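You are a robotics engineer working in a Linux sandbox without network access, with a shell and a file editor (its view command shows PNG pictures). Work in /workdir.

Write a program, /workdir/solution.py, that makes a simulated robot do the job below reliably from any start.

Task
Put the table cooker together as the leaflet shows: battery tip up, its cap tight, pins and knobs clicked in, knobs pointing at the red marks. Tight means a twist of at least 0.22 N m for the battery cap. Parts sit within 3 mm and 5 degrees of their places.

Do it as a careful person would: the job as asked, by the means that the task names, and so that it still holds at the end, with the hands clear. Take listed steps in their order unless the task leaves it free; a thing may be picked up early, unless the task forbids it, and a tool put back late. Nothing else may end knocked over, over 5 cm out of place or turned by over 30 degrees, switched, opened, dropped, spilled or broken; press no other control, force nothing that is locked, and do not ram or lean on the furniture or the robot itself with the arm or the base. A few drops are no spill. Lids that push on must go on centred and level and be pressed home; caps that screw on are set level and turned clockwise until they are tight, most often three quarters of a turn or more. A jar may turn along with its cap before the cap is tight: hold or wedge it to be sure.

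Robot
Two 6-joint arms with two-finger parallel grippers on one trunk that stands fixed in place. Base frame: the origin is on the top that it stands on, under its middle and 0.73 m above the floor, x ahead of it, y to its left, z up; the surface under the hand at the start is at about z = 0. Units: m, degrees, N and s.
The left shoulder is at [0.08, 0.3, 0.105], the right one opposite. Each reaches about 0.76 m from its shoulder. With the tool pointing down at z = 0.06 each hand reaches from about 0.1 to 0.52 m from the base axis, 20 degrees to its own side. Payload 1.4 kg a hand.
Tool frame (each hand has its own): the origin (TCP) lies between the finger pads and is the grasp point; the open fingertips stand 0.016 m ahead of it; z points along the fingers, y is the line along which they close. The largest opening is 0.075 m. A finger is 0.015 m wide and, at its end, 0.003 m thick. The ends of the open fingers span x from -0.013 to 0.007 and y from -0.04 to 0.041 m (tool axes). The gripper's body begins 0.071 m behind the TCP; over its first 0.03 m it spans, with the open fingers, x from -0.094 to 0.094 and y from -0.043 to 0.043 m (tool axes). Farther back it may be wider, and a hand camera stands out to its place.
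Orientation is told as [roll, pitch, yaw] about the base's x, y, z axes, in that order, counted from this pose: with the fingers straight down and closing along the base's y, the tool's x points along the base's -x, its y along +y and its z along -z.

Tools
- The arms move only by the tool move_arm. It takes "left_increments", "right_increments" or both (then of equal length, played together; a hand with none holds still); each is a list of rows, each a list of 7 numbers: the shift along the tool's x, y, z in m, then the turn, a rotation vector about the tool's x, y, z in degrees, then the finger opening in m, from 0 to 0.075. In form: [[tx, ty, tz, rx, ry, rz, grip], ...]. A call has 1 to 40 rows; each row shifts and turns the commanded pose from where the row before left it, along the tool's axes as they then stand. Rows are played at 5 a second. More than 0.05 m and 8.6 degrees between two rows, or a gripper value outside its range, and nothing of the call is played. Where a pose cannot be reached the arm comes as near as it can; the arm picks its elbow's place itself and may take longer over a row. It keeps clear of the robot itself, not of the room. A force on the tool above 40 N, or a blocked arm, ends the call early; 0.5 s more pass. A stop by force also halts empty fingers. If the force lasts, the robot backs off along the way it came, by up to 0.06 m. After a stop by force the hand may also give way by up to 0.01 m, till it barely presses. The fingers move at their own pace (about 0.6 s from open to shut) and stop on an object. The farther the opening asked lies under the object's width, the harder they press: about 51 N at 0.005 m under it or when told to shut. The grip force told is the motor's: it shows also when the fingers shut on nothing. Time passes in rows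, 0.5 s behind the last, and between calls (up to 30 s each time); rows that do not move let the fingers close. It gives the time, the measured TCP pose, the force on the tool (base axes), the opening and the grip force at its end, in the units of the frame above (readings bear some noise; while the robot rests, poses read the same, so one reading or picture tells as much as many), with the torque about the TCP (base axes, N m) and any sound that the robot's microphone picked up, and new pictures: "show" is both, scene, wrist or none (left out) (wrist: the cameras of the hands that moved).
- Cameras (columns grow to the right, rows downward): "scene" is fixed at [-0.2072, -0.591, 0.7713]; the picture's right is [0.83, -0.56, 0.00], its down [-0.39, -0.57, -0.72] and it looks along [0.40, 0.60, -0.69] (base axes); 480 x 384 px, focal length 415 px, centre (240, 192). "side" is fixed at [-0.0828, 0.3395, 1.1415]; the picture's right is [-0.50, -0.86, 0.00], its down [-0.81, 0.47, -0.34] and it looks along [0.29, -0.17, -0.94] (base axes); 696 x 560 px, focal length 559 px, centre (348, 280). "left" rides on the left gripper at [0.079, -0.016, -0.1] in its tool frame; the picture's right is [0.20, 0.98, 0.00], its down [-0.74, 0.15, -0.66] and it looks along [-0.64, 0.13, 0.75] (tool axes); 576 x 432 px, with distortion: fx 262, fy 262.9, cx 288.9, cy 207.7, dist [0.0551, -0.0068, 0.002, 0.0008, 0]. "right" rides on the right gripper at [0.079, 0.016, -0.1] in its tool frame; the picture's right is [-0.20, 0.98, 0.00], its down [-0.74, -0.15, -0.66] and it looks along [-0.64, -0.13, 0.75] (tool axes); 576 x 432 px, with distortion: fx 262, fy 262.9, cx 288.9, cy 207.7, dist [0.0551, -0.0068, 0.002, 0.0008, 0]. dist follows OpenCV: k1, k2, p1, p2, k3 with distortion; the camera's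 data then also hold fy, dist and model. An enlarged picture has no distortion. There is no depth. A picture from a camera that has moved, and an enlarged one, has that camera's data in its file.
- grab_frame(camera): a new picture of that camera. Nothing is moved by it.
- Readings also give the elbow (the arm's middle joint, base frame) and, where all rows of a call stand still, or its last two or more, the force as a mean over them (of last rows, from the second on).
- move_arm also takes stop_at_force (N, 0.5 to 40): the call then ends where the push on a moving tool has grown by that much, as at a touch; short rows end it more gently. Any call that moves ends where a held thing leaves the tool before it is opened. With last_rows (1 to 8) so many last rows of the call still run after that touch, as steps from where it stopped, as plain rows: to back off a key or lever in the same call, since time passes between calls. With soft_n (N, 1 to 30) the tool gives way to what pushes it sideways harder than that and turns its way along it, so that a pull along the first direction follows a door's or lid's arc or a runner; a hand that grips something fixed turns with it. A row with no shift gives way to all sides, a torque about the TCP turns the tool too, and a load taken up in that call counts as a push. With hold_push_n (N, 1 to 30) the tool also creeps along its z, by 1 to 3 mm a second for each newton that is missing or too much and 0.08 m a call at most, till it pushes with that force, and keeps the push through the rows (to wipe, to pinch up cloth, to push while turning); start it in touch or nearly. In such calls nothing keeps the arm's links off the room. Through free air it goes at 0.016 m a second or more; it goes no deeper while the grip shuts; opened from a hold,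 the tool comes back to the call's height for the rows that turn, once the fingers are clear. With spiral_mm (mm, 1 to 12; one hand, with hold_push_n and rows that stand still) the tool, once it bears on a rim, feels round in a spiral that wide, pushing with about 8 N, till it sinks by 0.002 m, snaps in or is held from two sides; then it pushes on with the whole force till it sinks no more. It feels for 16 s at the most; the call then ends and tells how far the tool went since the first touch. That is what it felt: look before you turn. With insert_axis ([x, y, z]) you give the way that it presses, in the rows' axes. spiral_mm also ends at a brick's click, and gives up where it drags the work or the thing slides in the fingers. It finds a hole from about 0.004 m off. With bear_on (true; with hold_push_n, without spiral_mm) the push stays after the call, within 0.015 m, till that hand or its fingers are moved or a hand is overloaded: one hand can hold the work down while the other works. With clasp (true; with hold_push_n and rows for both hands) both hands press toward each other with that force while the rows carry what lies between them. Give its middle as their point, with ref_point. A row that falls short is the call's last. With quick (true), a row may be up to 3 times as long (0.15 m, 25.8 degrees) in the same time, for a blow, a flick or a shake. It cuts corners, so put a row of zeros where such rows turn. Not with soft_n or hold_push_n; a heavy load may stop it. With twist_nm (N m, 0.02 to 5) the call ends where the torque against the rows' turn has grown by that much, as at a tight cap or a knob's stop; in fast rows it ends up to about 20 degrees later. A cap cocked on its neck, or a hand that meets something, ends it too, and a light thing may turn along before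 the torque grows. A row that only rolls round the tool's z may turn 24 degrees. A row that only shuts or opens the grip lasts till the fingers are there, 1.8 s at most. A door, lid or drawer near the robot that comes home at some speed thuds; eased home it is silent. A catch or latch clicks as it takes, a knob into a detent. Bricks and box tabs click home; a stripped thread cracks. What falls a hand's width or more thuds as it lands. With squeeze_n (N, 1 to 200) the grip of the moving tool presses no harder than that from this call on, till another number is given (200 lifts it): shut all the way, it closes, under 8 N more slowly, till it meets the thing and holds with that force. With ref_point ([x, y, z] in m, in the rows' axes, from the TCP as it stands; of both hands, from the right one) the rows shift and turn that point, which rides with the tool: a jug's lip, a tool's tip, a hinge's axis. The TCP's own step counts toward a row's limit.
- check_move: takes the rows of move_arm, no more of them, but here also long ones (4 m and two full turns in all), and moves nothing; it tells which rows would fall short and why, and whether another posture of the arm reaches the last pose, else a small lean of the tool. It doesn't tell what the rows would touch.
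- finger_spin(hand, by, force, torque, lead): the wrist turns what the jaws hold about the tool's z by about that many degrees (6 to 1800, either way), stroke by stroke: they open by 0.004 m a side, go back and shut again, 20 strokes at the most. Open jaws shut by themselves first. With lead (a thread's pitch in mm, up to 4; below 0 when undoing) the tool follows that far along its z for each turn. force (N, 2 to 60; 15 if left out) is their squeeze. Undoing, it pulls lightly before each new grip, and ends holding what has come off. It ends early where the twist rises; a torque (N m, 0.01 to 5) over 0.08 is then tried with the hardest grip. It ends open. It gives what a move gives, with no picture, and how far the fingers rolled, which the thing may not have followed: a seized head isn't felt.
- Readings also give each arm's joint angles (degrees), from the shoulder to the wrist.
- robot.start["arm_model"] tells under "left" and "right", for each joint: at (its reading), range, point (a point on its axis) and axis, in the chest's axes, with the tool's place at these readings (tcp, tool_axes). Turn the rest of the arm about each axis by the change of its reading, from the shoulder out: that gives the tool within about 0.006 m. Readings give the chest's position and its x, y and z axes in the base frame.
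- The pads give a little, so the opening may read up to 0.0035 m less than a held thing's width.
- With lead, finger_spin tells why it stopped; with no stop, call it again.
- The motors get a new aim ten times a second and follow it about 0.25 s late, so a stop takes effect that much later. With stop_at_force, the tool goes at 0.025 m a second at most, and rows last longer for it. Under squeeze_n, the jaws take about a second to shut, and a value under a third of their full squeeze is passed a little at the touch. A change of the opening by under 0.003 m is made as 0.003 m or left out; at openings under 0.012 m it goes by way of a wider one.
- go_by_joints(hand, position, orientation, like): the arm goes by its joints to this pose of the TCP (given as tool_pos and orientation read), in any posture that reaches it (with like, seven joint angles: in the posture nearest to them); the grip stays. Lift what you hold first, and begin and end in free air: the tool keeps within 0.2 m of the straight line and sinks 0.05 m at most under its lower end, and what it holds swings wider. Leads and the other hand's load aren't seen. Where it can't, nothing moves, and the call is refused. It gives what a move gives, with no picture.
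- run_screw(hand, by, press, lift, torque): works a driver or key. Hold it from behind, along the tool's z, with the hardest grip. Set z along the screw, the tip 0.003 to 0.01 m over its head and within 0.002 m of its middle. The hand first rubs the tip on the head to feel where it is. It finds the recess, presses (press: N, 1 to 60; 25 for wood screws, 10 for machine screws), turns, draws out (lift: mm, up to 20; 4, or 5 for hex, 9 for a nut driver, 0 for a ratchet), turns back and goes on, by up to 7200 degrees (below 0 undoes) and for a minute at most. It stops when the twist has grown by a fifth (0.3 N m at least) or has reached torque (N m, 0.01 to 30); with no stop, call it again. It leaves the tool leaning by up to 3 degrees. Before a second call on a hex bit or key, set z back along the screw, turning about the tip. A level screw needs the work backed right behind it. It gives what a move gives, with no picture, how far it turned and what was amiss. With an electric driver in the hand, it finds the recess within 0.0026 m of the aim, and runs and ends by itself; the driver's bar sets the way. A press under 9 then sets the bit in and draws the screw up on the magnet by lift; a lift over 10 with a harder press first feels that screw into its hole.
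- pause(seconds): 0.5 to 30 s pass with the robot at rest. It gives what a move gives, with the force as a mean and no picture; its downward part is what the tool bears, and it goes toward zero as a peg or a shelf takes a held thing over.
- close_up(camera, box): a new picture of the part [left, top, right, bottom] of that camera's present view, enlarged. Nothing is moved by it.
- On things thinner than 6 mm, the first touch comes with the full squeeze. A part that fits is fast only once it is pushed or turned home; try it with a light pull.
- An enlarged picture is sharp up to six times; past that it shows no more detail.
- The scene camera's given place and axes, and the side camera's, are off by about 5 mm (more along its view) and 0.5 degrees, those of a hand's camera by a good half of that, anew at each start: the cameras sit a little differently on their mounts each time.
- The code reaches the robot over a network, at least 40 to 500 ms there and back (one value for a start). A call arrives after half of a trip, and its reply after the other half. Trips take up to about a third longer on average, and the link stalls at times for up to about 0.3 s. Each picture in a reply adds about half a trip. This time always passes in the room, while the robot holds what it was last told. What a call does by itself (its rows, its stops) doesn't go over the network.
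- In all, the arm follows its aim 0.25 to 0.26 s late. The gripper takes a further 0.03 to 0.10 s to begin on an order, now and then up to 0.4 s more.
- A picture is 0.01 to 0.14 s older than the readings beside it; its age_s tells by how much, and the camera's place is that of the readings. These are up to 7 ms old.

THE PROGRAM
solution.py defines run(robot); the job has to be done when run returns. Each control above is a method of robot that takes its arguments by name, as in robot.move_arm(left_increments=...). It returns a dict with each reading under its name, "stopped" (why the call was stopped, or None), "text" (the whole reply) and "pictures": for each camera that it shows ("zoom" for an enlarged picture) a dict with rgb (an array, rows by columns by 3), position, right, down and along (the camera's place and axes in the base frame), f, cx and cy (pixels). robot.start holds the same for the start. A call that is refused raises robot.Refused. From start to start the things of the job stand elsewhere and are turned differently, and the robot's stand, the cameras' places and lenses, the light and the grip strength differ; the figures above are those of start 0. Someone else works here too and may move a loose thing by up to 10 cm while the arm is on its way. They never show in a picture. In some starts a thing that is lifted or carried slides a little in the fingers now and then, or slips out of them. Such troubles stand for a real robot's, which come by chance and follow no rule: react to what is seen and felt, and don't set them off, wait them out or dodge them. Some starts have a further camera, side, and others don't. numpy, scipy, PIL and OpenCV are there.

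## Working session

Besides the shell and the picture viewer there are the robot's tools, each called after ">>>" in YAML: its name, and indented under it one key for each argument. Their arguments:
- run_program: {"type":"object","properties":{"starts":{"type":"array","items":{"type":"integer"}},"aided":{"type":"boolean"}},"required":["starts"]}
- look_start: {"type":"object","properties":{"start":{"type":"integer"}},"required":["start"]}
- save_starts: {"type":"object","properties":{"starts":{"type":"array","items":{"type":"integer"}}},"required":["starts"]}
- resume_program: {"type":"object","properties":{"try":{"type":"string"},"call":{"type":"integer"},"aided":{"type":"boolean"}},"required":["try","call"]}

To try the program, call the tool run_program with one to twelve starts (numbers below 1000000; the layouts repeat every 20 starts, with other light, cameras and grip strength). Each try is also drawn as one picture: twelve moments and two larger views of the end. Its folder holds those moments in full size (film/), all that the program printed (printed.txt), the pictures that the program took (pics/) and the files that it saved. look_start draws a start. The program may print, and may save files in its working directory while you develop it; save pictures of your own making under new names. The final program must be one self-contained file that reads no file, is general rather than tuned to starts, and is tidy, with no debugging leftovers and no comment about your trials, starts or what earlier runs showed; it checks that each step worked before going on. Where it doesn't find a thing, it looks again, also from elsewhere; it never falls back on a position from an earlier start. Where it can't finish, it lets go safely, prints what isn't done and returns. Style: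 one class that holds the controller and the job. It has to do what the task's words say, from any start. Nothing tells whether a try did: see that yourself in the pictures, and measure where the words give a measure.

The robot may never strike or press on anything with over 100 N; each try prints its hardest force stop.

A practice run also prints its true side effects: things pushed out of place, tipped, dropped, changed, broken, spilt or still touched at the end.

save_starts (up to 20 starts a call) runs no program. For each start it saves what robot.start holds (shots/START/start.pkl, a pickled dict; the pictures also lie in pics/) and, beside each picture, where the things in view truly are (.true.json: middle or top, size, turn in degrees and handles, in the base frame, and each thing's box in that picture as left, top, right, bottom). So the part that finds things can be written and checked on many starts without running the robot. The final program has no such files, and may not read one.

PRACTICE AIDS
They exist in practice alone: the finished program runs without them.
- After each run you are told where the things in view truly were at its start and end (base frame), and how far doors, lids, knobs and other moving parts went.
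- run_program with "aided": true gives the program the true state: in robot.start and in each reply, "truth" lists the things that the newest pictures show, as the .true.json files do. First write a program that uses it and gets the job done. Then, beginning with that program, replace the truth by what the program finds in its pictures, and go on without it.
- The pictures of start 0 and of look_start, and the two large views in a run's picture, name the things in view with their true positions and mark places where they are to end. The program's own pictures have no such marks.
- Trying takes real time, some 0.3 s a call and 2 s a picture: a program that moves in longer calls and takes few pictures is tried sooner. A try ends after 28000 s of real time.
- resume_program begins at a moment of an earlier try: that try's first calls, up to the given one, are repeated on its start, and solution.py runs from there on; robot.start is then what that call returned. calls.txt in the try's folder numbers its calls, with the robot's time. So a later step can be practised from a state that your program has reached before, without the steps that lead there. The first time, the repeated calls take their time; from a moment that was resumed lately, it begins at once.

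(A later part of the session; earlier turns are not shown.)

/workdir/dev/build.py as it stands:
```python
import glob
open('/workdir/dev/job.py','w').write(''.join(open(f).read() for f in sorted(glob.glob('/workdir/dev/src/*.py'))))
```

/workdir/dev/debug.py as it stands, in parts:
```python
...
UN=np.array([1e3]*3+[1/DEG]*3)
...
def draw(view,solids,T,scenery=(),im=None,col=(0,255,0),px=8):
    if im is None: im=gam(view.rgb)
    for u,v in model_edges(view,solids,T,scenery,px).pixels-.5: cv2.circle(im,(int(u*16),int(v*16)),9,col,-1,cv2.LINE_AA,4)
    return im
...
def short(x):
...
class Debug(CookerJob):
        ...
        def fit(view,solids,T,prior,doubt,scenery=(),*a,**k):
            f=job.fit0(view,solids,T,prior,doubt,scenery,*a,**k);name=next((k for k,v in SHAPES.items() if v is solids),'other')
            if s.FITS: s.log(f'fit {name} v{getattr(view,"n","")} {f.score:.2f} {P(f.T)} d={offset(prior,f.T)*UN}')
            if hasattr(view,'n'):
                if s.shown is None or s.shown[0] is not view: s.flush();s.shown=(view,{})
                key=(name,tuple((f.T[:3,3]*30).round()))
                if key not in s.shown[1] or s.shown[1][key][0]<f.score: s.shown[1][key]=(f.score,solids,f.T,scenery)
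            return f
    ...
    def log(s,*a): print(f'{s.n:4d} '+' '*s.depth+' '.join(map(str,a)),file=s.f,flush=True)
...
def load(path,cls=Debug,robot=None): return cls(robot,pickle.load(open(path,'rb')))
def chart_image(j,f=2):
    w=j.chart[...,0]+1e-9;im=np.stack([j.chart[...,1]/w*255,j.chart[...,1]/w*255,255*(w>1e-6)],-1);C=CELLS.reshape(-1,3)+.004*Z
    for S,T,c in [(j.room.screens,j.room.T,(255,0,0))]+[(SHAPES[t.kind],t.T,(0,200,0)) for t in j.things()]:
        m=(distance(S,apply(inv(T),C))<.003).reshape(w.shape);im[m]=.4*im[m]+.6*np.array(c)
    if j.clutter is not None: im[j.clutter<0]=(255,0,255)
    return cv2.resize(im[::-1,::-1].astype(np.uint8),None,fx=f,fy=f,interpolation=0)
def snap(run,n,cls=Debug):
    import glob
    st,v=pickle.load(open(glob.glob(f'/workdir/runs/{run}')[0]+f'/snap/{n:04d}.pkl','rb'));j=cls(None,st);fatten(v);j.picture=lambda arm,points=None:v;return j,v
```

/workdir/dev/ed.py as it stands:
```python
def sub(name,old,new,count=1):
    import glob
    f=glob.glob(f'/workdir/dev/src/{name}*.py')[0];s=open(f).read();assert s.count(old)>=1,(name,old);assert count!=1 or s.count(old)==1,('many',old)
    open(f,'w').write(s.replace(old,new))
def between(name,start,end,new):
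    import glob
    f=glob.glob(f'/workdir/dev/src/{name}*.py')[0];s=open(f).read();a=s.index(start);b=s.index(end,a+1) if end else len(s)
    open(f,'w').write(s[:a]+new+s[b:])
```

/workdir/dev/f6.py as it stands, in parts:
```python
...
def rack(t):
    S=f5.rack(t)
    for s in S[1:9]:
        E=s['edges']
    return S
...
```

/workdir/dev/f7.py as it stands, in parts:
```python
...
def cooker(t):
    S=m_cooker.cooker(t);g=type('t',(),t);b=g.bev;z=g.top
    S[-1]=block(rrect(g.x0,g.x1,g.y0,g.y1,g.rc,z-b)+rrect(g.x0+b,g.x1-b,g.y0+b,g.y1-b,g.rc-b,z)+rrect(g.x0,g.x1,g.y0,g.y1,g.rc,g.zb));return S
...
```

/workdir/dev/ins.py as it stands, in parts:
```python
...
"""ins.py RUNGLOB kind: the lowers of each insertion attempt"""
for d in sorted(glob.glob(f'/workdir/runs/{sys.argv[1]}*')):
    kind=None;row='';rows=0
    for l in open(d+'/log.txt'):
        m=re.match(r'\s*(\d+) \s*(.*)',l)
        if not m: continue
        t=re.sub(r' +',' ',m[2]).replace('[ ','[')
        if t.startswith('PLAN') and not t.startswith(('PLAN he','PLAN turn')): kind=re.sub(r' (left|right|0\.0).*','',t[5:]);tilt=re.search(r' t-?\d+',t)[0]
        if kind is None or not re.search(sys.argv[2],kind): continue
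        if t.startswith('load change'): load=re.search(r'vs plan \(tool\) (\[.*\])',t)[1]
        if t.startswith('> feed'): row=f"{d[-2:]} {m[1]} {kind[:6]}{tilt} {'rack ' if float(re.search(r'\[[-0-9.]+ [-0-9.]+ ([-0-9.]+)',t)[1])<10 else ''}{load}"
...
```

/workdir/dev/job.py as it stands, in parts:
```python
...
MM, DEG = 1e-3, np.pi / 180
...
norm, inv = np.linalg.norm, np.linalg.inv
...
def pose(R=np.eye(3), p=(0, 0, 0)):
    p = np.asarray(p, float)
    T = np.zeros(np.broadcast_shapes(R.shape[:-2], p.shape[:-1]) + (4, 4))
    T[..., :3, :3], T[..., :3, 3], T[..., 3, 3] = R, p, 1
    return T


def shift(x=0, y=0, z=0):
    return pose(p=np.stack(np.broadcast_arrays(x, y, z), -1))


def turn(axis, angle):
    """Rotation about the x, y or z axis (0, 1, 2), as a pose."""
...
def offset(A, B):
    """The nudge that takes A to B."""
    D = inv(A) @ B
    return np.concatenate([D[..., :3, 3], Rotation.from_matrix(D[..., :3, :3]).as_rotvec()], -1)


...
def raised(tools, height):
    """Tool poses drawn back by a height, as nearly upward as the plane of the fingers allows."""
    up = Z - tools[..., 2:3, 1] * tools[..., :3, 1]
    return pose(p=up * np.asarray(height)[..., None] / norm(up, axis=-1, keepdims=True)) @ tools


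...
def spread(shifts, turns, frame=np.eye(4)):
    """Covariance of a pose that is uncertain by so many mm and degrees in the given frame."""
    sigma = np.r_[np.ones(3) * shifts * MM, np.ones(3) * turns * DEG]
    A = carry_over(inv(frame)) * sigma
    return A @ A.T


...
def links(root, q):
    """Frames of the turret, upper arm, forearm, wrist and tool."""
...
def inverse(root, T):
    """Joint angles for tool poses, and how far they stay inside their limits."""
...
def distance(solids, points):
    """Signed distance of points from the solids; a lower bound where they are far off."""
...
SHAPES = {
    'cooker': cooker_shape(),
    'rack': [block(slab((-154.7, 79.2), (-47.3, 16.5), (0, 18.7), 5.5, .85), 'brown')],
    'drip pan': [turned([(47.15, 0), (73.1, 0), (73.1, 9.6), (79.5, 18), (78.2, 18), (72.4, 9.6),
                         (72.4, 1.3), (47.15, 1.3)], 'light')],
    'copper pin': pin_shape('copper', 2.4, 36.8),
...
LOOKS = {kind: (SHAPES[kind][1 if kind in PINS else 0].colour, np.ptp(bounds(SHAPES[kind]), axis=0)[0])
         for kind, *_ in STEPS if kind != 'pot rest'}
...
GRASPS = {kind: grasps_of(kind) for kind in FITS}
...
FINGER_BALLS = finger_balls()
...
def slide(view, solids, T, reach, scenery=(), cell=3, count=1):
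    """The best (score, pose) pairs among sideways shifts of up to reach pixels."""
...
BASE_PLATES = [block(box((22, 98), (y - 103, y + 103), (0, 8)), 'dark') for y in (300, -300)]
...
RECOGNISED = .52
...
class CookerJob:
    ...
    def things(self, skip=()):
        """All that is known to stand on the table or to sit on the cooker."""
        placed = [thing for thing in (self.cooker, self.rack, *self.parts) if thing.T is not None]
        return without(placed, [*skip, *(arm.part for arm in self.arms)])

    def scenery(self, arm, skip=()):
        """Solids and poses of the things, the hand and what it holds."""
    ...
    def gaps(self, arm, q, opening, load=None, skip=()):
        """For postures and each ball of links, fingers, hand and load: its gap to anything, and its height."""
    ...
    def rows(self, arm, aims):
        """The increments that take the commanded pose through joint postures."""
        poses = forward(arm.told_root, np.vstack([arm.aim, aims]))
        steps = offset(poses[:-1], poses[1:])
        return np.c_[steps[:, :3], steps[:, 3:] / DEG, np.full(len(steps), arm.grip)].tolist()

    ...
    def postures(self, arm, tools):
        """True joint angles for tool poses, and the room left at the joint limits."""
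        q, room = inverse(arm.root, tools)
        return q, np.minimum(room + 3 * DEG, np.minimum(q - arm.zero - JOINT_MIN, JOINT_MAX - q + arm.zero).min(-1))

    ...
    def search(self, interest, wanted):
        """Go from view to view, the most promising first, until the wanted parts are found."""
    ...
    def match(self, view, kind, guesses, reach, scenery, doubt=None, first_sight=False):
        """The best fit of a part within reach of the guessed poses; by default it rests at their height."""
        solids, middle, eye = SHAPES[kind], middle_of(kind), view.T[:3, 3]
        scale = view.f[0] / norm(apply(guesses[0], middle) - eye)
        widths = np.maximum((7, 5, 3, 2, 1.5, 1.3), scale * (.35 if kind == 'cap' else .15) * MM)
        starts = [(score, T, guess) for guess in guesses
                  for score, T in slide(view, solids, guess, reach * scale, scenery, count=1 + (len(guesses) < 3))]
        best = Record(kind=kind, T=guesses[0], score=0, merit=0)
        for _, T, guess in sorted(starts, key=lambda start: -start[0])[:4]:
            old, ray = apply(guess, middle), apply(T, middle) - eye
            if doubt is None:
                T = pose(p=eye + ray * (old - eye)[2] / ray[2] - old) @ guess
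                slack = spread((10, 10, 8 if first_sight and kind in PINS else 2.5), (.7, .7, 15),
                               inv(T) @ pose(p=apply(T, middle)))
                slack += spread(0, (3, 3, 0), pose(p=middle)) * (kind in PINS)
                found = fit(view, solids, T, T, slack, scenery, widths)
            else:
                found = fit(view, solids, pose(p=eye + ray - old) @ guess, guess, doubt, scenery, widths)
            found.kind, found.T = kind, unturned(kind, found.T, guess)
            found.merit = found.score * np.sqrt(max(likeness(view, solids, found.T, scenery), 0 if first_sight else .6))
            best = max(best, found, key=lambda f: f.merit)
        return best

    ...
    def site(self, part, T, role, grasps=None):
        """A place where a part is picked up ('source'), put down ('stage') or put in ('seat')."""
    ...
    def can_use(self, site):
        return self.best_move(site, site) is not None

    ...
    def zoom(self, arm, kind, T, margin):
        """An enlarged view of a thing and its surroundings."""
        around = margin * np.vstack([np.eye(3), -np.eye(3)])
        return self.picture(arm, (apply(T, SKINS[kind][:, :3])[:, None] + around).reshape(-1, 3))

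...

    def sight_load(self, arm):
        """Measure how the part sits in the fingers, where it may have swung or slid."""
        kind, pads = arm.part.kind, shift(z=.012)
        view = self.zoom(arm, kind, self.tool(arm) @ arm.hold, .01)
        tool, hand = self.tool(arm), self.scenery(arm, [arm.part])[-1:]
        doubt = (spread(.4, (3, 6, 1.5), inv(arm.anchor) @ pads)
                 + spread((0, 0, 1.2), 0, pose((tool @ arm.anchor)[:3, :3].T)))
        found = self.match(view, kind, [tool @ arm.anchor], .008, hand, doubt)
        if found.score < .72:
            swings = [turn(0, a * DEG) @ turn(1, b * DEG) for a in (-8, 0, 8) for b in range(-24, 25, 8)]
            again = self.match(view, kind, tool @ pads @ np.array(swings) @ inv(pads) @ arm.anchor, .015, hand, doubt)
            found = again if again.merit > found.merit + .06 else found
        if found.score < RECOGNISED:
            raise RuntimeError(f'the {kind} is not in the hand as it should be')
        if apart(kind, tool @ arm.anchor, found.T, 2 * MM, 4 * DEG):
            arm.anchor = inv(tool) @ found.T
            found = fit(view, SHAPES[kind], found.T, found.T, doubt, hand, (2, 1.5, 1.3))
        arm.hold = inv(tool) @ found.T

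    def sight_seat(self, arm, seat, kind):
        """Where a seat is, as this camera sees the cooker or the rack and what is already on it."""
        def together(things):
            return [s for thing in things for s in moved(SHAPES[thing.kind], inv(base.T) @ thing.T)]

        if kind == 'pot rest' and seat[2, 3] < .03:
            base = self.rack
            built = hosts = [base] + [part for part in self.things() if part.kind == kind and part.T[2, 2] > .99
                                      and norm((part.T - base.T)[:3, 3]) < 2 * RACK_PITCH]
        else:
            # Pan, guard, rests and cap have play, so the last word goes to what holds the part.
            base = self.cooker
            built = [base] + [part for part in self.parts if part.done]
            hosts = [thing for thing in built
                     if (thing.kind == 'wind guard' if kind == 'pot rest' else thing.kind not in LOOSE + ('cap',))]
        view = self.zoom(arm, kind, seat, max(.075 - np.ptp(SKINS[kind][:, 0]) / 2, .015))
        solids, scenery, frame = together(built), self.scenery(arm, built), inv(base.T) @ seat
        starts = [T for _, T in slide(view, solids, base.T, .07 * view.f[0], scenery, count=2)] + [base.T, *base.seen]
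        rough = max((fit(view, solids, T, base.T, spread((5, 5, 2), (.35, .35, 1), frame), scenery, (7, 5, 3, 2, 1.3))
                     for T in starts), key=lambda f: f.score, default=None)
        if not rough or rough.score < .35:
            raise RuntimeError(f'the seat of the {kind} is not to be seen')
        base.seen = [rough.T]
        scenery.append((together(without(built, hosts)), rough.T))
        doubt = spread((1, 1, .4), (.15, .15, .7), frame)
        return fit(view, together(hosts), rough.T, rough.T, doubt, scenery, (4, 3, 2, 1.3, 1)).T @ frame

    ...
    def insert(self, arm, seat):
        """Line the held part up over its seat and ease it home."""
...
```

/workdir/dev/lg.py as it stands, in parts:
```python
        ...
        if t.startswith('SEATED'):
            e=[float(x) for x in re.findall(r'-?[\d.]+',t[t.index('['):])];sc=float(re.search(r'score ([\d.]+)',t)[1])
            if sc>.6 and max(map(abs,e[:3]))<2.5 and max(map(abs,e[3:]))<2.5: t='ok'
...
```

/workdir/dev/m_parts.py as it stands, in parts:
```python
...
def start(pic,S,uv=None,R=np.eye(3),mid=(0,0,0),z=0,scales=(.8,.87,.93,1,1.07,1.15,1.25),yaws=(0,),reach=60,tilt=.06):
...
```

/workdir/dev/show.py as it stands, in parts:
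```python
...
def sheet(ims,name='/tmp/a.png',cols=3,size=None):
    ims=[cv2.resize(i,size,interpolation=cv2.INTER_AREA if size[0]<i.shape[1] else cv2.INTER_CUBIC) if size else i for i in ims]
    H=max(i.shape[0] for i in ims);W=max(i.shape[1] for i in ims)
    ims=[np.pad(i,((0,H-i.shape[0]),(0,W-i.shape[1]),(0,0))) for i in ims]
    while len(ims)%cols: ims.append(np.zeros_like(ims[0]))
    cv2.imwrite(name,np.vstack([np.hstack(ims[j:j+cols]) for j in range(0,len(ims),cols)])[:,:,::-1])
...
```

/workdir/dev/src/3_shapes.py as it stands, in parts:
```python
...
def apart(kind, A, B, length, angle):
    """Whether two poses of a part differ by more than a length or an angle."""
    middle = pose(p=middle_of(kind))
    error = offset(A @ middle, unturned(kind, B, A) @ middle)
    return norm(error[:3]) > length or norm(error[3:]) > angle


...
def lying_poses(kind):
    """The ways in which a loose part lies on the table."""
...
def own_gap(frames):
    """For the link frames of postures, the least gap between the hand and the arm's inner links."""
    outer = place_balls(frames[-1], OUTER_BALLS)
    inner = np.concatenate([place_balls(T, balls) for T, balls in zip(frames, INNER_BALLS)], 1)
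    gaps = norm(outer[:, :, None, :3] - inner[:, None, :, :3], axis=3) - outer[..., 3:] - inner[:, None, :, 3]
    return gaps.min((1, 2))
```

```bash
cd /workdir/dev; cat > slides.py <<'EOF'
import sys,glob,re
"""slides.py RUNGLOB: big changes of the hold, and losses"""
for d in sorted(glob.glob(f'/workdir/runs/{sys.argv[1]}*')):
    out=[];picks=0;k=0
    for l in open(d+'/log.txt'):
        m=re.match(r'\s*(\d+) \s*(.*)',l)
        if not m: continue
        t=re.sub(r' +',' ',m[2]).replace('[ ','[')
        if t.startswith('PLAN') and not t.startswith(('PLAN he','PLAN turn')): kind=re.sub(r' (left|right|0\.0).*','',t[5:]).strip();picks+=1;k=0
        if t.startswith('load change'):
            v=[float(x) for x in re.findall(r'-?[\d.]+',t)[:6]];k+=1
            if k<4 and (sum(x*x for x in v[:3])**.5>3.3 or max(map(abs,v[3:]))>5): out.append(f'{m[1]} #{picks}.{k} {kind} {v}')
        if 'STOPPED' in t and 'torque' not in t or 'thud' in t: out.append(f'{m[1]} #{picks}.{k} {kind} {t[:60]}')
    print(d[-12:],picks,'picks;',' | '.join(out[:6]))
EOF
python slides.py '0[12][16789]'
```

```text
s/011_start0 0 picks; 
/011_start19 0 picks; 
s/011_start3 0 picks; 
s/011_start5 0 picks; 
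/016_start41 25 picks; 327 #6.0 copper pin STOPPED stopped in row 6 (left hand): the force on the tool  | 333 #7.0 white pin STOPPED stopped in row 9 (left hand): the force on the tool  | 343 #8.0 white pin STOPPED stopped in row 6 (left hand): the force on the tool  | 560 #17.0 ring cover EXTRA {'heard': 'thud', 'stops so far': '3, the hardest at 5 | 560 #17.0 ring cover TEXT ['clock: 1764.5', "left joints allow a turn about the t | 708 #25.3 pot rest [-4.04, -1.09, 1.24, -0.97, 3.26, 0.32]
/016_start43 4 picks; 147 #1.1 drip pan [-1.37, -0.83, 3.41, -2.68, 0.09, -0.51]
/016_start47 33 picks; 314 #13.1 ring cover [-2.44, -0.12, 2.38, 0.88, -1.22, -0.32] | 1161 #33.1 pot rest [4.29, -3.1, -2.3, -0.51, -1.92, 0.61]
/016_start50 12 picks; 130 #1.1 drip pan [-3.42, -0.91, 0.42, -0.23, -0.15, -1.28] | 161 #3.1 drip pan [-1.72, -1.16, 3.01, -2.31, -0.3, -0.45]
/017_start45 3 picks; 
/017_start48 4 picks; 
/017_start51 9 picks; 342 #9.3 white pin STOPPED stopped in row 20 (right hand): the force on the too
/017_start52 4 picks; 
/017_start53 5 picks; 
/017_start54 2 picks; 
/018_start55 5 picks; 
/018_start56 5 picks; 163 #1.0 battery STOPPED stopped in row 9 (left hand): the held thing left th | 206 #2.1 battery [3.21, 1.63, -0.72, 1.64, -0.89, -0.43]
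/018_start57 8 picks; 
/018_start58 3 picks; 
/018_start59 4 picks; 329 #2.3 cap STOPPED the grip shut on nothing | 332 #2.3 cap STOPPED the jaws are shut, and hold nothing | 335 #2.3 cap STOPPED the jaws are shut, and hold nothing | 338 #2.3 cap STOPPED the jaws are shut, and hold nothing | 341 #2.3 cap STOPPED the jaws are shut, and hold nothing | 391 #3.3 cap STOPPED the arm has no room for the strokes
/018_start60 7 picks; 
/019_start61 14 picks; 163 #1.2 battery [-1.1, -0.3, -3.3, -0.4, 0.3, -0.0]
/019_start62 7 picks; 386 #7.0 battery STOPPED stopped in row 6 (left hand): the held thing left th
/019_start63 8 picks; 416 #6.2 cap [0.3, 0.4, -4.2, 1.5, -0.9, -0.0] | 448 #7.2 cap [0.3, 0.6, -5.8, 2.6, -0.9, -0.1]
/019_start64 4 picks; 
/019_start66 5 picks; 400 #5.2 cap [-0.5, 1.4, -12.2, 4.5, -4.7, -0.1] | 403 #5.2 cap STOPPED stopped in row 7 (left hand): the held thing left th
/019_start69 9 picks; 426 #5.2 cap [-1.2, 0.5, -3.3, 3.1, 0.6, -0.0] | 460 #7.1 cap [-3.6, 0.4, 1.5, 1.8, 3.4, -0.0] | 464 #7.2 cap [-0.9, 0.2, -0.3, 0.9, 5.1, 0.1] | 469 #7.3 cap [0.5, -0.5, -2.5, -2.8, 5.3, -0.1] | 535 #8.2 cap [-0.3, 0.4, -3.3, 1.8, -1.6, -0.0]
/021_start76 24 picks; 
/021_start79 17 picks; 459 #9.0 crown cover STOPPED stopped in row 8 (right hand): the held thing left t | 540 #12.1 wind guard [-1.7, -3.0, 0.1, -0.2, 0.3, -2.9] | 647 #15.1 pot rest [3.3, 0.1, -1.2, 0.5, -1.8, -0.3] | 1035 #17.3 pot rest [-3.6, -1.5, -2.7, -2.0, 4.9, 0.4]
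/021_start80 13 picks; 142 #1.1 drip pan [-4.2, -0.2, -0.1, 0.1, -0.5, -0.0] | 497 #12.1 crown cover [1.8, 0.1, -2.8, 0.3, 4.0, -0.0]
/021_start81 14 picks; 209 #1.1 drip pan [-3.2, -0.4, 0.9, -0.5, -0.8, -0.0] | 583 #12.1 wind guard [0.8, 3.2, -1.5, 0.8, 0.9, 3.0] | 651 #14.1 pot rest [-6.1, -1.4, -4.3, -2.5, 8.5, -1.5] | 655 #14.2 pot rest [-5.8, -2.7, -1.0, -3.0, 6.9, 0.1]
/021_start85 16 picks; 183 #1.1 drip pan [-3.8, -0.0, -0.2, 0.3, -0.6, 0.0] | 556 #15.1 wind guard [-1.2, -3.2, 0.1, -0.4, -0.7, -3.2]
/021_start88 23 picks; 281 #1.1 drip pan [3.4, -0.5, 3.2, -2.3, -0.4, 0.0] | 318 #2.1 ring cover EXTRA {'heard': 'thud'} | 658 #14.1 wind guard [-2.0, -1.7, -2.8, 0.4, 2.0, -1.8]
```

```bash
cd /workdir/dev; cat > /tmp/inh3.py <<'EOF'
import sys,os,glob,re;sys.path.insert(0,'/workdir/dev');os.chdir('/tmp')
from debug import *
from show import sheet
Debug.FITS=False
I=[];S=SHAPES['pot rest'];TR=pickle.load(open('/tmp/true_holds.pkl','rb'));pads=shift(z=.012)
for run,true in TR.items():
    print(run[-3:],end=' ')
    for k,n in enumerate(re.findall(r'(\d+) +load change',open(f'/workdir/runs/{run}/log.txt').read())):
        j,v=snap(run,int(n));arm=v.arm
        if k==0: A=arm.anchor@shift(1.5*MM)
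        tool=j.tool(arm);hand=j.scenery(arm,[arm.part])[-1:];R=[];t=time.time()
        for dz in range(0,13,3):
            for b in range(-8,9,4):
                G=raised(tool,-dz*MM)@pads@turn(1,b*DEG)@inv(pads)@A
                for sc,U in slide(v,S,G,12,hand):
                    f=job.fit0(v,S,U,G,spread((2,.4,2),(2,4,1.5),inv(A)@pads),hand,(4,2.5,1.5,1.3));R.append((f.score,dz,b,f.T,sc))
        R.sort(key=lambda r:-r[0]);f=R[0];print(f'| {f[0]:.2f}',f[1:3],(offset(tool@true,f[3])*UN).round(1)[[0,2,4]],'rank',sum(r[4]>f[4] for r in R),end=' ')
        if run[-3:] in('101','103','108'): I.append(draw(v,S,f[3],hand,px=16))
    print(f'{time.time()-t:.1f}s')
sheet(I,'/tmp/a.png',3,(576,432))
EOF
python /tmp/inh3.py
```

```text
100 | 0.67 (0, 0) [-0.7 -2.1  1.2] rank 2 | 0.70 (3, 0) [-0.8 -1.7  1. ] rank 3 0.8s
101 | 0.61 (0, 4) [ 2.7  3.7 -1.8] rank 6 | 0.67 (6, 4) [-2.5  1.6  0.3] rank 0 0.8s
102 | 0.64 (3, 4) [-0.9 -1.8  0.6] rank 16 | 0.66 (0, 0) [-3.3  2.9 -0.1] rank 1 0.8s
103 | 0.69 (0, 0) [0.3 3.4 2.3] rank 4 | 0.69 (6, -4) [-0.7 -2.4  0.8] rank 1 0.8s
105 | 0.58 (6, 0) [ 1.4 -1.6 -0.9] rank 2 | 0.68 (3, 0) [ 1.4 -1.6 -1. ] rank 1 0.9s
107 | 0.67 (0, 0) [-0.2 -2.3 -0. ] rank 2 | 0.70 (3, 4) [-0.3 -2.1  1. ] rank 10 0.8s
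108 | 0.64 (0, 0) [-1.2 -1.6  1.4] rank 3 | 0.69 (6, 4) [-1.2 -1.8  1.4] rank 15 0.7s
109 | 0.69 (0, 4) [-1.1 -1.3  0.7] rank 4 | 0.66 (3, 0) [-1.1 -1.5  0.8] rank 6 0.7s
```

View /tmp/a.png

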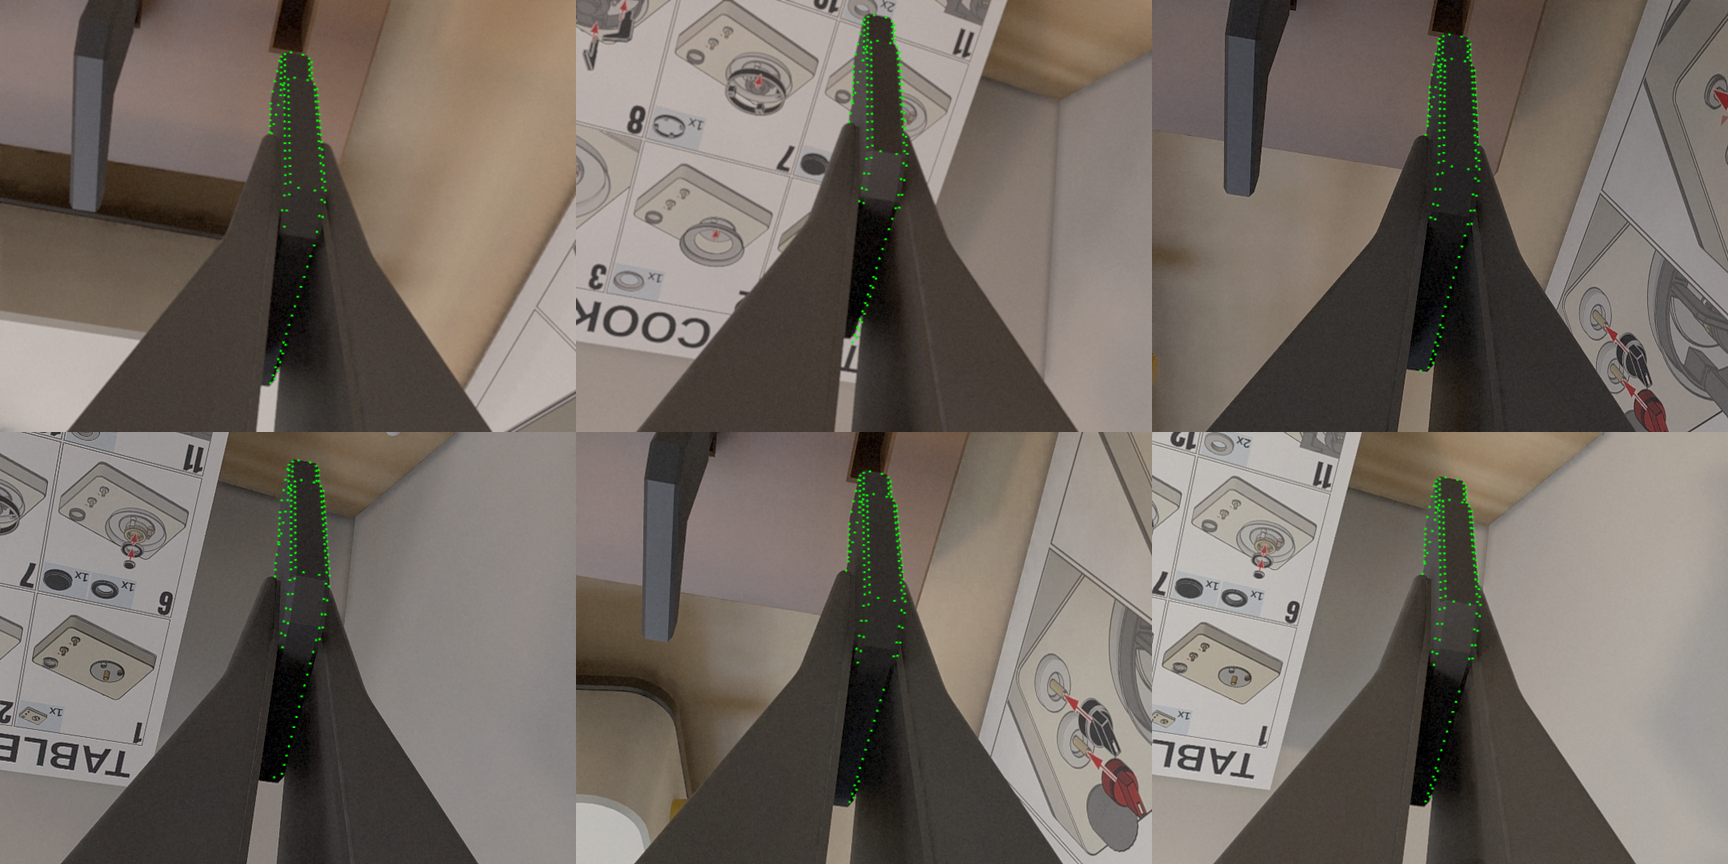

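```bash
cd /workdir/dev
python - <<'EOF'
from ed import *
between('9b','    def sight_load','    def sight_seat(','''    def sight_load(self, arm):
        """Measure how the part sits in the fingers, where it may have swung or slid."""
        kind, pads = arm.part.kind, shift(z=.012)
        view = self.zoom(arm, kind, self.tool(arm) @ arm.hold, .014)
        tool, hand = self.tool(arm), self.scenery(arm, [arm.part])[-1:]
        doubt = (spread(.5, (3, 6, 1.5), inv(arm.anchor) @ pads)
                 + spread((0, 0, 1.2), 0, pose((tool @ arm.anchor)[:3, :3].T)))
        found = self.match(view, kind, [tool @ arm.anchor], .008, hand, doubt)
        if found.score < .75:
            drop, roll, pitch = np.array(list(product(range(0, 19, 3), (-8, 0, 8), range(-24, 25, 8)))).T
            slips = raised(tool, -drop * MM) @ pads @ turn(0, roll * DEG) @ turn(1, pitch * DEG) @ inv(pads)
            again = self.match(view, kind, slips @ arm.anchor, .003, hand, doubt)
            found = again if again.merit > found.merit + .045 else found
        if found.score < RECOGNISED:
            raise RuntimeError(f'the {kind} is not in the hand as it should be')
        if apart(kind, tool @ arm.anchor, found.T, 2 * MM, 4 * DEG):
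            arm.anchor = inv(tool) @ found.T
            found = fit(view, SHAPES[kind], found.T, found.T, doubt, hand, (2, 1.5, 1.3))
        arm.hold = inv(tool) @ found.T

''')
sub('8',"key=lambda start: -start[0])[:4]:","key=lambda start: -start[0])[:4 + len(guesses) // 16]:")
EOF
python build.py; cat > inh.py <<'EOF'
import sys,os,glob,re;sys.path.insert(0,'/workdir/dev');os.chdir('/tmp')
from debug import *
from show import sheet
"""inh.py RUNGLOB [kind]: replay all in-hand measurements; print the ones that differ from the anchor"""
class T(Debug):
    FITS=False
    def match(s,*a,**k):
        f=super().match(*a,**k);s.got.append(f);return f
I=[];N=0;low={};t=time.time()
for d in sorted(glob.glob(f'/workdir/runs/{sys.argv[1]}*')):
    run=os.path.basename(d)
    for n in re.findall(r'(\d+) +load change',open(d+'/log.txt').read()):
        n=int(n)
        if not os.path.exists(f'{d}/snap/{n:04d}.pkl') or n>int(os.environ.get('NMAX',9999)): continue
        j,v=snap(run,n,T);arm=v.arm;j.got=[];kind=arm.part.kind
        if len(sys.argv)>2 and not re.search(sys.argv[2],kind): continue
        if kind=='pot rest' and run<'023': arm.hold=arm.anchor=arm.anchor@shift(1.5*MM)
        A=arm.anchor;N+=1
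        try: j.sight_load(arm);bad=''
        except RuntimeError: bad='FAIL'
        low.setdefault(kind,[]).append(max(f.score for f in j.got))
        if bad or len(j.got)>1 and j.got[1].merit>j.got[0].merit+.045:
            print(run[-3:],n,kind,bad,[round(f.score,2) for f in j.got],(offset(A,arm.hold)*UN).round(1));im=draw(v,SHAPES[kind],j.got[0].T,j.scenery(arm,[arm.part])[-1:],None,(255,0,255));I.append(draw(v,SHAPES[kind],j.tool(arm)@arm.hold,j.scenery(arm,[arm.part])[-1:],im))
print(N,f'{time.time()-t:.0f}s',{k:(round(min(x),2),round(np.median(x),2)) for k,x in low.items()})
if I: sheet(I[:12],'/tmp/a.png',4,(432,324))
EOF
NMAX=660 timeout 570 python inh.py '02[12]' | sed 's/np.float64//g'
```

```text
t80 497 crown cover  [(0.53), (0.9)] [ 1.8  0.1 -2.8  0.4  4.   2.2]
t81 329 white pin  [(0.71), (0.77)] [ 0.2  0.1 -1.8  0.2  0.3 -0. ]
t81 651 pot rest  [(0.49), (0.71)] [  1.   -0.5 -12.1  -0.3  -1.1  -0.1]
t81 655 pot rest  [(0.52), (0.73)] [  6.6   1.7 -11.    2.6  -7.5   1.6]
t81 659 pot rest FAIL [(0.44), (0.44)] [ 0. -0.  0. -0.  0. -0.]
236 155s {'drip pan': ((0.74), (0.78)), 'copper pin': ((0.71), (0.91)), 'white pin': ((0.77), (0.86)), 'burner head': ((0.77), (0.84)), 'flame ring': ((0.77), (0.84)), 'wind guard': ((0.57), (0.71)), 'crown': ((0.86), (0.91)), 'ring cover': ((0.72), (0.79)), 'crown cover': ((0.75), (0.87)), 'pot rest': ((0.44), (0.67))}
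```

```bash
cd /workdir/dev; python lg.py 021_start80 380 470; cat > /tmp/c80.py <<'EOF'
import sys,os,glob,re;sys.path.insert(0,'/workdir/dev');os.chdir('/tmp')
from debug import *
Debug.FITS=False
j=load('/workdir/runs/021_start80/ck_04.pkl');p=j.parts[5];print(short(p),[short(t) for t in j.things() if t is not p and norm((t.T-p.T)[:2,3])<.15])
s=j.site(p,p.T,'source');arm=j.right;R=[]
for g in range(len(s.grasps)):
    for k in range(len(s.poses)):
        if s.costs[1,g,k]<np.inf:
            tools=raised(s.tools[g,k],np.array([0,.3,.65,1])*s.rise);q=inverse(arm.root,tools)[0]
            gap,h=j.gaps(arm,q,s.grasps[g].opening,skip=[p]);og=own_gap(links(arm.root,q));F=2*len(FINGER_BALLS)
            R.append((min(gap.min(),h[:,F:].min()),og.min(),gap[:,:-1].min(),gap[:,:-1].min(0).argmin(),h[:,F:].min(),g,k,s.costs[1,g,k],q[0]/DEG))
R.sort(key=lambda r:-r[0]);print(len(R),F,gap.shape)
for r in R[:10]: print(np.array(r[:3])*1e3,r[3],round(r[4]*1e3),r[5:7],round(r[7],1),r[8].round())
R.sort(key=lambda r:-r[1])
for r in R[:5]: print(np.array(r[:3])*1e3,r[3],round(r[4]*1e3),r[5:7],round(r[7],1),r[8].round())
cv2.imwrite('/tmp/a.png',chart_image(j,3)[:,:,::-1])
EOF
python /tmp/c80.py
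```

```text
380 ! advance: ('the hands cannot get at the crown') | 391 ! fit_part: ('the crown could not be fitted: the hands cannot get at the crown') | 391 *ring cover left F c0.6 t10 | 421 ok | 421 *crown cover right f c0.4 t0 | 450 *crown cover left F c1.4 t-10 | 
crown[167.8 -333.9 0.0 yaw -0.0 tilt 0.0] ['collar[260.7 -241.1 0.0 yaw -0.0 tilt 0.0]', 'black knob[259.4 -316.4 0.0 yaw -58.8 tilt 0.0]', 'red knob[195.7 -273.6 0.0 yaw -99.6 tilt 0.0]']
168 202 (4, 255)
[-3.59 -3.59 -3.  ] 216 40 (6, 35) 1.2 [-14.   6. 134.  71.   2.  -3.]
[-4.15 -4.15  3.62] 70 40 (6, 4) 1.0 [ 16.  -1. 140.  69.  11. -21.]
[-5.59 -5.59 10.69] 86 40 (6, 0) 1.2 [ -8.   5. 134.  71.   4.  -7.]
[-6.03 -6.03  1.28] 61 40 (6, 3) 1.1 [ 10.   2. 138.  69.   9. -18.]
[-6.73 -6.73  9.95] 51 40 (6, 1) 1.1 [ -2.   4. 135.  70.   6. -10.]
[-6.93 -6.93  3.5 ] 61 40 (6, 2) 1.1 [  4.   3. 136.  70.   8. -14.]
[-7.68 -7.68 10.84] 61 59 (4, 4) 0.4 [ 13. -12. 143.  67.   9. -26.]
[-10.   -10.     8.96] 78 40 (6, 5) 1.0 [ 22.  -3. 142.  68.  13. -25.]
[-10.15 -10.15  -3.02] 195 75 (2, 29) 0.1 [-42. -22. 146.  66.  -5.  28.]
[-10.35  -9.67 -10.35] 216 59 (4, 28) 0.4 [-51. -12. 144.  67.  -9.  27.]
[-23.    -1.26 -23.  ] 216 40 (6, 34) 1.2 [-19.   6. 134.  71.  -0.   0.]
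[-3.59 -3.59 -3.  ] 216 40 (6, 35) 1.2 [-14.   6. 134.  71.   2.  -3.]
[-4.15 -4.15  3.62] 70 40 (6, 4) 1.0 [ 16.  -1. 140.  69.  11. -21.]
[-18.   -4.2 -18. ] 216 40 (6, 33) 1.2 [-25.   6. 134.  71.  -2.   4.]
[-18.   -4.5 -18. ] 216 40 (6, 28) 1.0 [-55.  -1. 140.  69. -12.  22.]
```

```bash
cd /workdir/dev; cat > reachmap.py <<'EOF'
import sys,os,glob,re;sys.path.insert(0,'/workdir/dev');os.chdir('/tmp')
from debug import *
Debug.FITS=False
j=load('/workdir/runs/021_start80/ck_survey.pkl');j.clutter=None
for p in j.parts: p.T=None;p.setbacks=np.zeros((2,len(GRASPS[p.kind]),1))
j.rack.T=None;j.cooker.T=shift(.4,.3)
for a in j.arms: a.zero=0*a.zero;a.root=a.told_root;a.reading=a.park
ys=np.arange(-.18,-.30,-.02) if len(sys.argv)>2 else np.arange(-.1,-.31,-.02)
out=[]
for i in eval(sys.argv[1]):
    p=j.parts[i];rows=[f'{p.kind:22s}']
    for x in np.arange(.2,-.1,-.02):
        r=f'{x:5.2f} '
        for y in ys:
            p.T=shift(x,y)@lying_poses(p.kind)[0];c='#'
            if distance(BASE_PLATES,np.array([[x,y,.004]]))[0]<LOOKS[p.kind][1]/2: c=' '
            else:
                for j.daring,ch in((0,'.'),(2.5*MM,'1'),(5*MM,'2')):
                    if j.can_use(j.site(p,p.T,'source')): c=ch;break
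            r+=c
        rows.append(f'{r:22s}')
    p.T=None;out.append(rows)
for r in zip(*out): print(''.join(r))
EOF
time python reachmap.py '[5,15,7]'; python - <<'EOF'
import glob,json,numpy as np
R=[]
for s in range(20):
    seen=set()
    for f in glob.glob(f'/workdir/shots/{s}/pics/*.true.json'):
        d=json.load(open(f))
        for t in (d if isinstance(d,list) else d.get('things',d)):
            c=t['centre'];k=(t['name'],tuple(c))
            if k in seen: continue
            seen.add(k)
            for y in(.3,-.3):
                r=np.hypot(c[0]-.06,c[1]-y)
                if r<.165: R.append((round(r,3),s,t['name'],c[:2]))
print(*sorted(R),sep='\n')
EOF
```

```text
crown                 collar                crown cover           
 0.20 ...........      0.20 ...........      0.20 ...........     
 0.18 ...........      0.18 ...........      0.18 ...........     
 0.16 ...........      0.16 ...........      0.16 ...........     
 0.14 .........##      0.14 ........2##      0.14 .........##     
 0.12 ........###      0.12 .......2###      0.12 ........###     
 0.10 .....            0.10 ....             0.10 .....           
 0.08 .....            0.08 ....             0.08 .....           
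 0.06 .....            0.06 ....             0.06 .....           
 0.04 .....            0.04 ....             0.04 .....           
 0.02 .....            0.02 ....             0.02 .....           
 0.00 .......####      0.00 .....            0.00 .......####     
-0.02 ........###     -0.02 ........###     -0.02 ........###     
-0.04 ..........1     -0.04 ...........     -0.04 ...........     
-0.06 ...........     -0.06 ...........     -0.06 ...........     
-0.08 ...........     -0.08 ...........     -0.08 ...........     
-0.10 ...........     -0.10 ...........     -0.10 ...........     
(np.float64(0.091), 5, 'knob collar', [0.151, -0.294])
(np.float64(0.103), 18, 'knob collar', [0.163, -0.294])
(np.float64(0.104), 3, 'crown cover', [0.161, -0.277])
(np.float64(0.105), 15, 'knob collar', [0.159, -0.264])
(np.float64(0.112), 0, 'inner flame crown', [0.168, -0.331])
(np.float64(0.118), 9, 'crown cover', [0.115, -0.404])
(np.float64(0.125), 9, 'burner head', [0.175, 0.35])
(np.float64(0.13), 17, 'burner head', [0.113, 0.419])
(np.float64(0.131), 12, 'inner flame crown', [0.151, -0.206])
(np.float64(0.134), 14, 'knob collar', [0.193, -0.288])
(np.float64(0.136), 3, 'flame ring cover', [0.181, 0.362])
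(np.float64(0.136), 9, 'inner flame crown', [0.083, -0.166])
(np.float64(0.136), 11, 'knob collar', [0.115, -0.176])
(np.float64(0.147), 0, 'crown cover', [-0.067, -0.226])
(np.float64(0.147), 2, 'inner flame crown', [0.178, -0.212])
(np.float64(0.151), 0, 'burner head', [-0.035, 0.418])
(np.float64(0.151), 3, 'knob collar', [0.055, -0.149])
(np.float64(0.151), 5, 'burner head', [0.165, 0.408])
(np.float64(0.151), 14, 'burner head', [0.163, 0.411])
(np.float64(0.157), 1, 'knob collar', [-0.014, -0.162])
(np.float64(0.157), 7, 'knob collar', [0.203, -0.234])
(np.float64(0.164), 8, 'burner head', [0.206, 0.374])
(np.float64(0.164), 19, 'inner flame crown', [0.124, -0.149])
real	0m45.180s
user	0m40.801s
sys	0m4.362s
```

```bash
cd /workdir/dev; cat > /tmp/c80.py <<'EOF'
import sys,os,glob,re;sys.path.insert(0,'/workdir/dev');os.chdir('/tmp')
from debug import *
Debug.FITS=False
j=load('/workdir/runs/021_start80/ck_04.pkl');p=j.parts[5];arm=j.right;print(arm.zero/DEG,offset(arm.told_root,arm.root)*UN)
def table():
  s=j.site(p,p.T,'source');R=[]
  for g in range(len(s.grasps)):
    for k in range(len(s.poses)):
        tools=raised(s.tools[g,k],np.array([0,.3,.65,1])*s.rise);q,room=j.postures(arm,tools)
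        if room.min()>-3*DEG:
            gap,h=j.gaps(arm,q,s.grasps[g].opening,skip=[p]);og=own_gap(links(arm.root,q));F=2*len(FINGER_BALLS)
            R.append((og*1e3,own_gap(links(arm.root,q-arm.zero)).min()*1e3,gap[:,:-1].min()*1e3,gap[:,:-1].min(0).argmin(),room.min()/DEG,g,k,s.costs[1,g,k],q[0]/DEG))
  R.sort(key=lambda r:-r[0].min())
  for r in R[:12]: print(r[0].round(),np.array(r[1:5]).round(),r[5:7],round(r[7],1),r[8].round())
table();print()
arm.zero=0*arm.zero;arm.root=arm.told_root;table()
EOF
python /tmp/c80.py
```

```text
[ 0.15  0.21 -0.15  5.77 -0.42  2.69] [24.11 -5.6  -4.76 -0.33 -0.55  0.  ]
[-1. -1. -0.  4.] [  2. -23. 216.  10.] (6, 34) 1.2 [-19.   6. 134.  71.  -0.   0.]
[-3. -4. -2.  1.] [ -0.  -3. 216.  10.] (6, 35) 1.2 [-14.   6. 134.  71.   2.  -3.]
[-4. -1. -0. -2.] [ 4.  4. 70. 11.] (6, 4) 1.0 [ 16.  -1. 140.  69.  11. -21.]
[-4. -4. -3.  1.] [  1. -18. 216.  10.] (6, 33) 1.2 [-25.   6. 134.  71.  -2.   4.]
[-4. -1. -0. -4.] [ -6. -18. 216.  11.] (6, 28) 1.0 [-55.  -1. 140.  69. -12.  22.]
[-5. -6. -4. -0.] [-1. 11. 86. 10.] (6, 0) 1.2 [ -8.   5. 134.  71.   4.  -7.]
[-6. -4. -2.  1.] [ -7. -18. 216.  11.] (6, 29) 1.0 [-49.   1. 138.  69. -10.  18.]
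[-6. -6. -5. -1.] [ -2. -21. 216.  10.] (6, 32) 1.2 [-31.   5. 134.  71.  -4.   8.]
[-6. -4. -3.  1.] [ 1.  1. 61. 11.] (6, 3) 1.1 [ 10.   2. 138.  69.   9. -18.]
[-7. -6. -5. -1.] [-1. 10. 51. 10.] (6, 1) 1.1 [ -2.   4. 135.  70.   6. -10.]
[-7. -6. -4. -0.] [ -6. -20. 217.  11.] (6, 30) 1.1 [-43.   3. 137.  70.  -8.  15.]
[-7. -6. -5. -1.] [-0.  3. 61. 11.] (6, 2) 1.1 [  4.   3. 136.  70.   8. -14.]

[16. 18. 19. 17.] [ 16. -18. 216.  11.] (6, 28) 1.1 [-51.   3. 137.  67. -14.  26.]
[14. 16. 17. 19.] [14.  4. 70. 10.] (6, 4) 1.1 [ 13.   4. 136.  67.  13. -24.]
[17. 18. 17. 14.] [14.  9. 78. 11.] (6, 5) 1.0 [ 18.   2. 138.  66.  15. -28.]
[15. 14. 14. 17.] [ 14. -23. 216.   7.] (6, 34) 1.5 [-19.  11. 128.  71.  -1.   1.]
[13. 14. 15. 18.] [ 13. -18. 216.  10.] (6, 29) 1.2 [-45.   5. 134.  68. -12.  22.]
[15. 13. 14. 12.] [ 12. -10. 216.  13.] (4, 28) 0.4 [-47.  -8. 141.  64. -11.  32.]
[12. 13. 13. 16.] [12.  1. 61.  9.] (6, 3) 1.2 [  8.   6. 133.  68.  11. -20.]
[12. 15. 19. 16.] [12. 11. 61. 13.] (4, 4) 0.4 [  9.  -7. 140.  64.  10. -29.]
[13. 12. 13. 16.] [ 12.  -3. 216.   8.] (6, 35) 1.5 [-14.  11. 128.  71.   2.  -3.]
[12. 12. 12. 15.] [ 12. -20. 217.   9.] (6, 30) 1.3 [-40.   7. 132.  69. -10.  18.]
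[12. 11. 12. 14.] [ 11. -18. 216.   8.] (6, 33) 1.5 [-24.  11. 129.  71.  -3.   5.]
[15. 12. 12. 11.] [ 11. -23. 226.  11.] (6, 27) 1.0 [-56.   0. 140.  66. -16.  30.]
```

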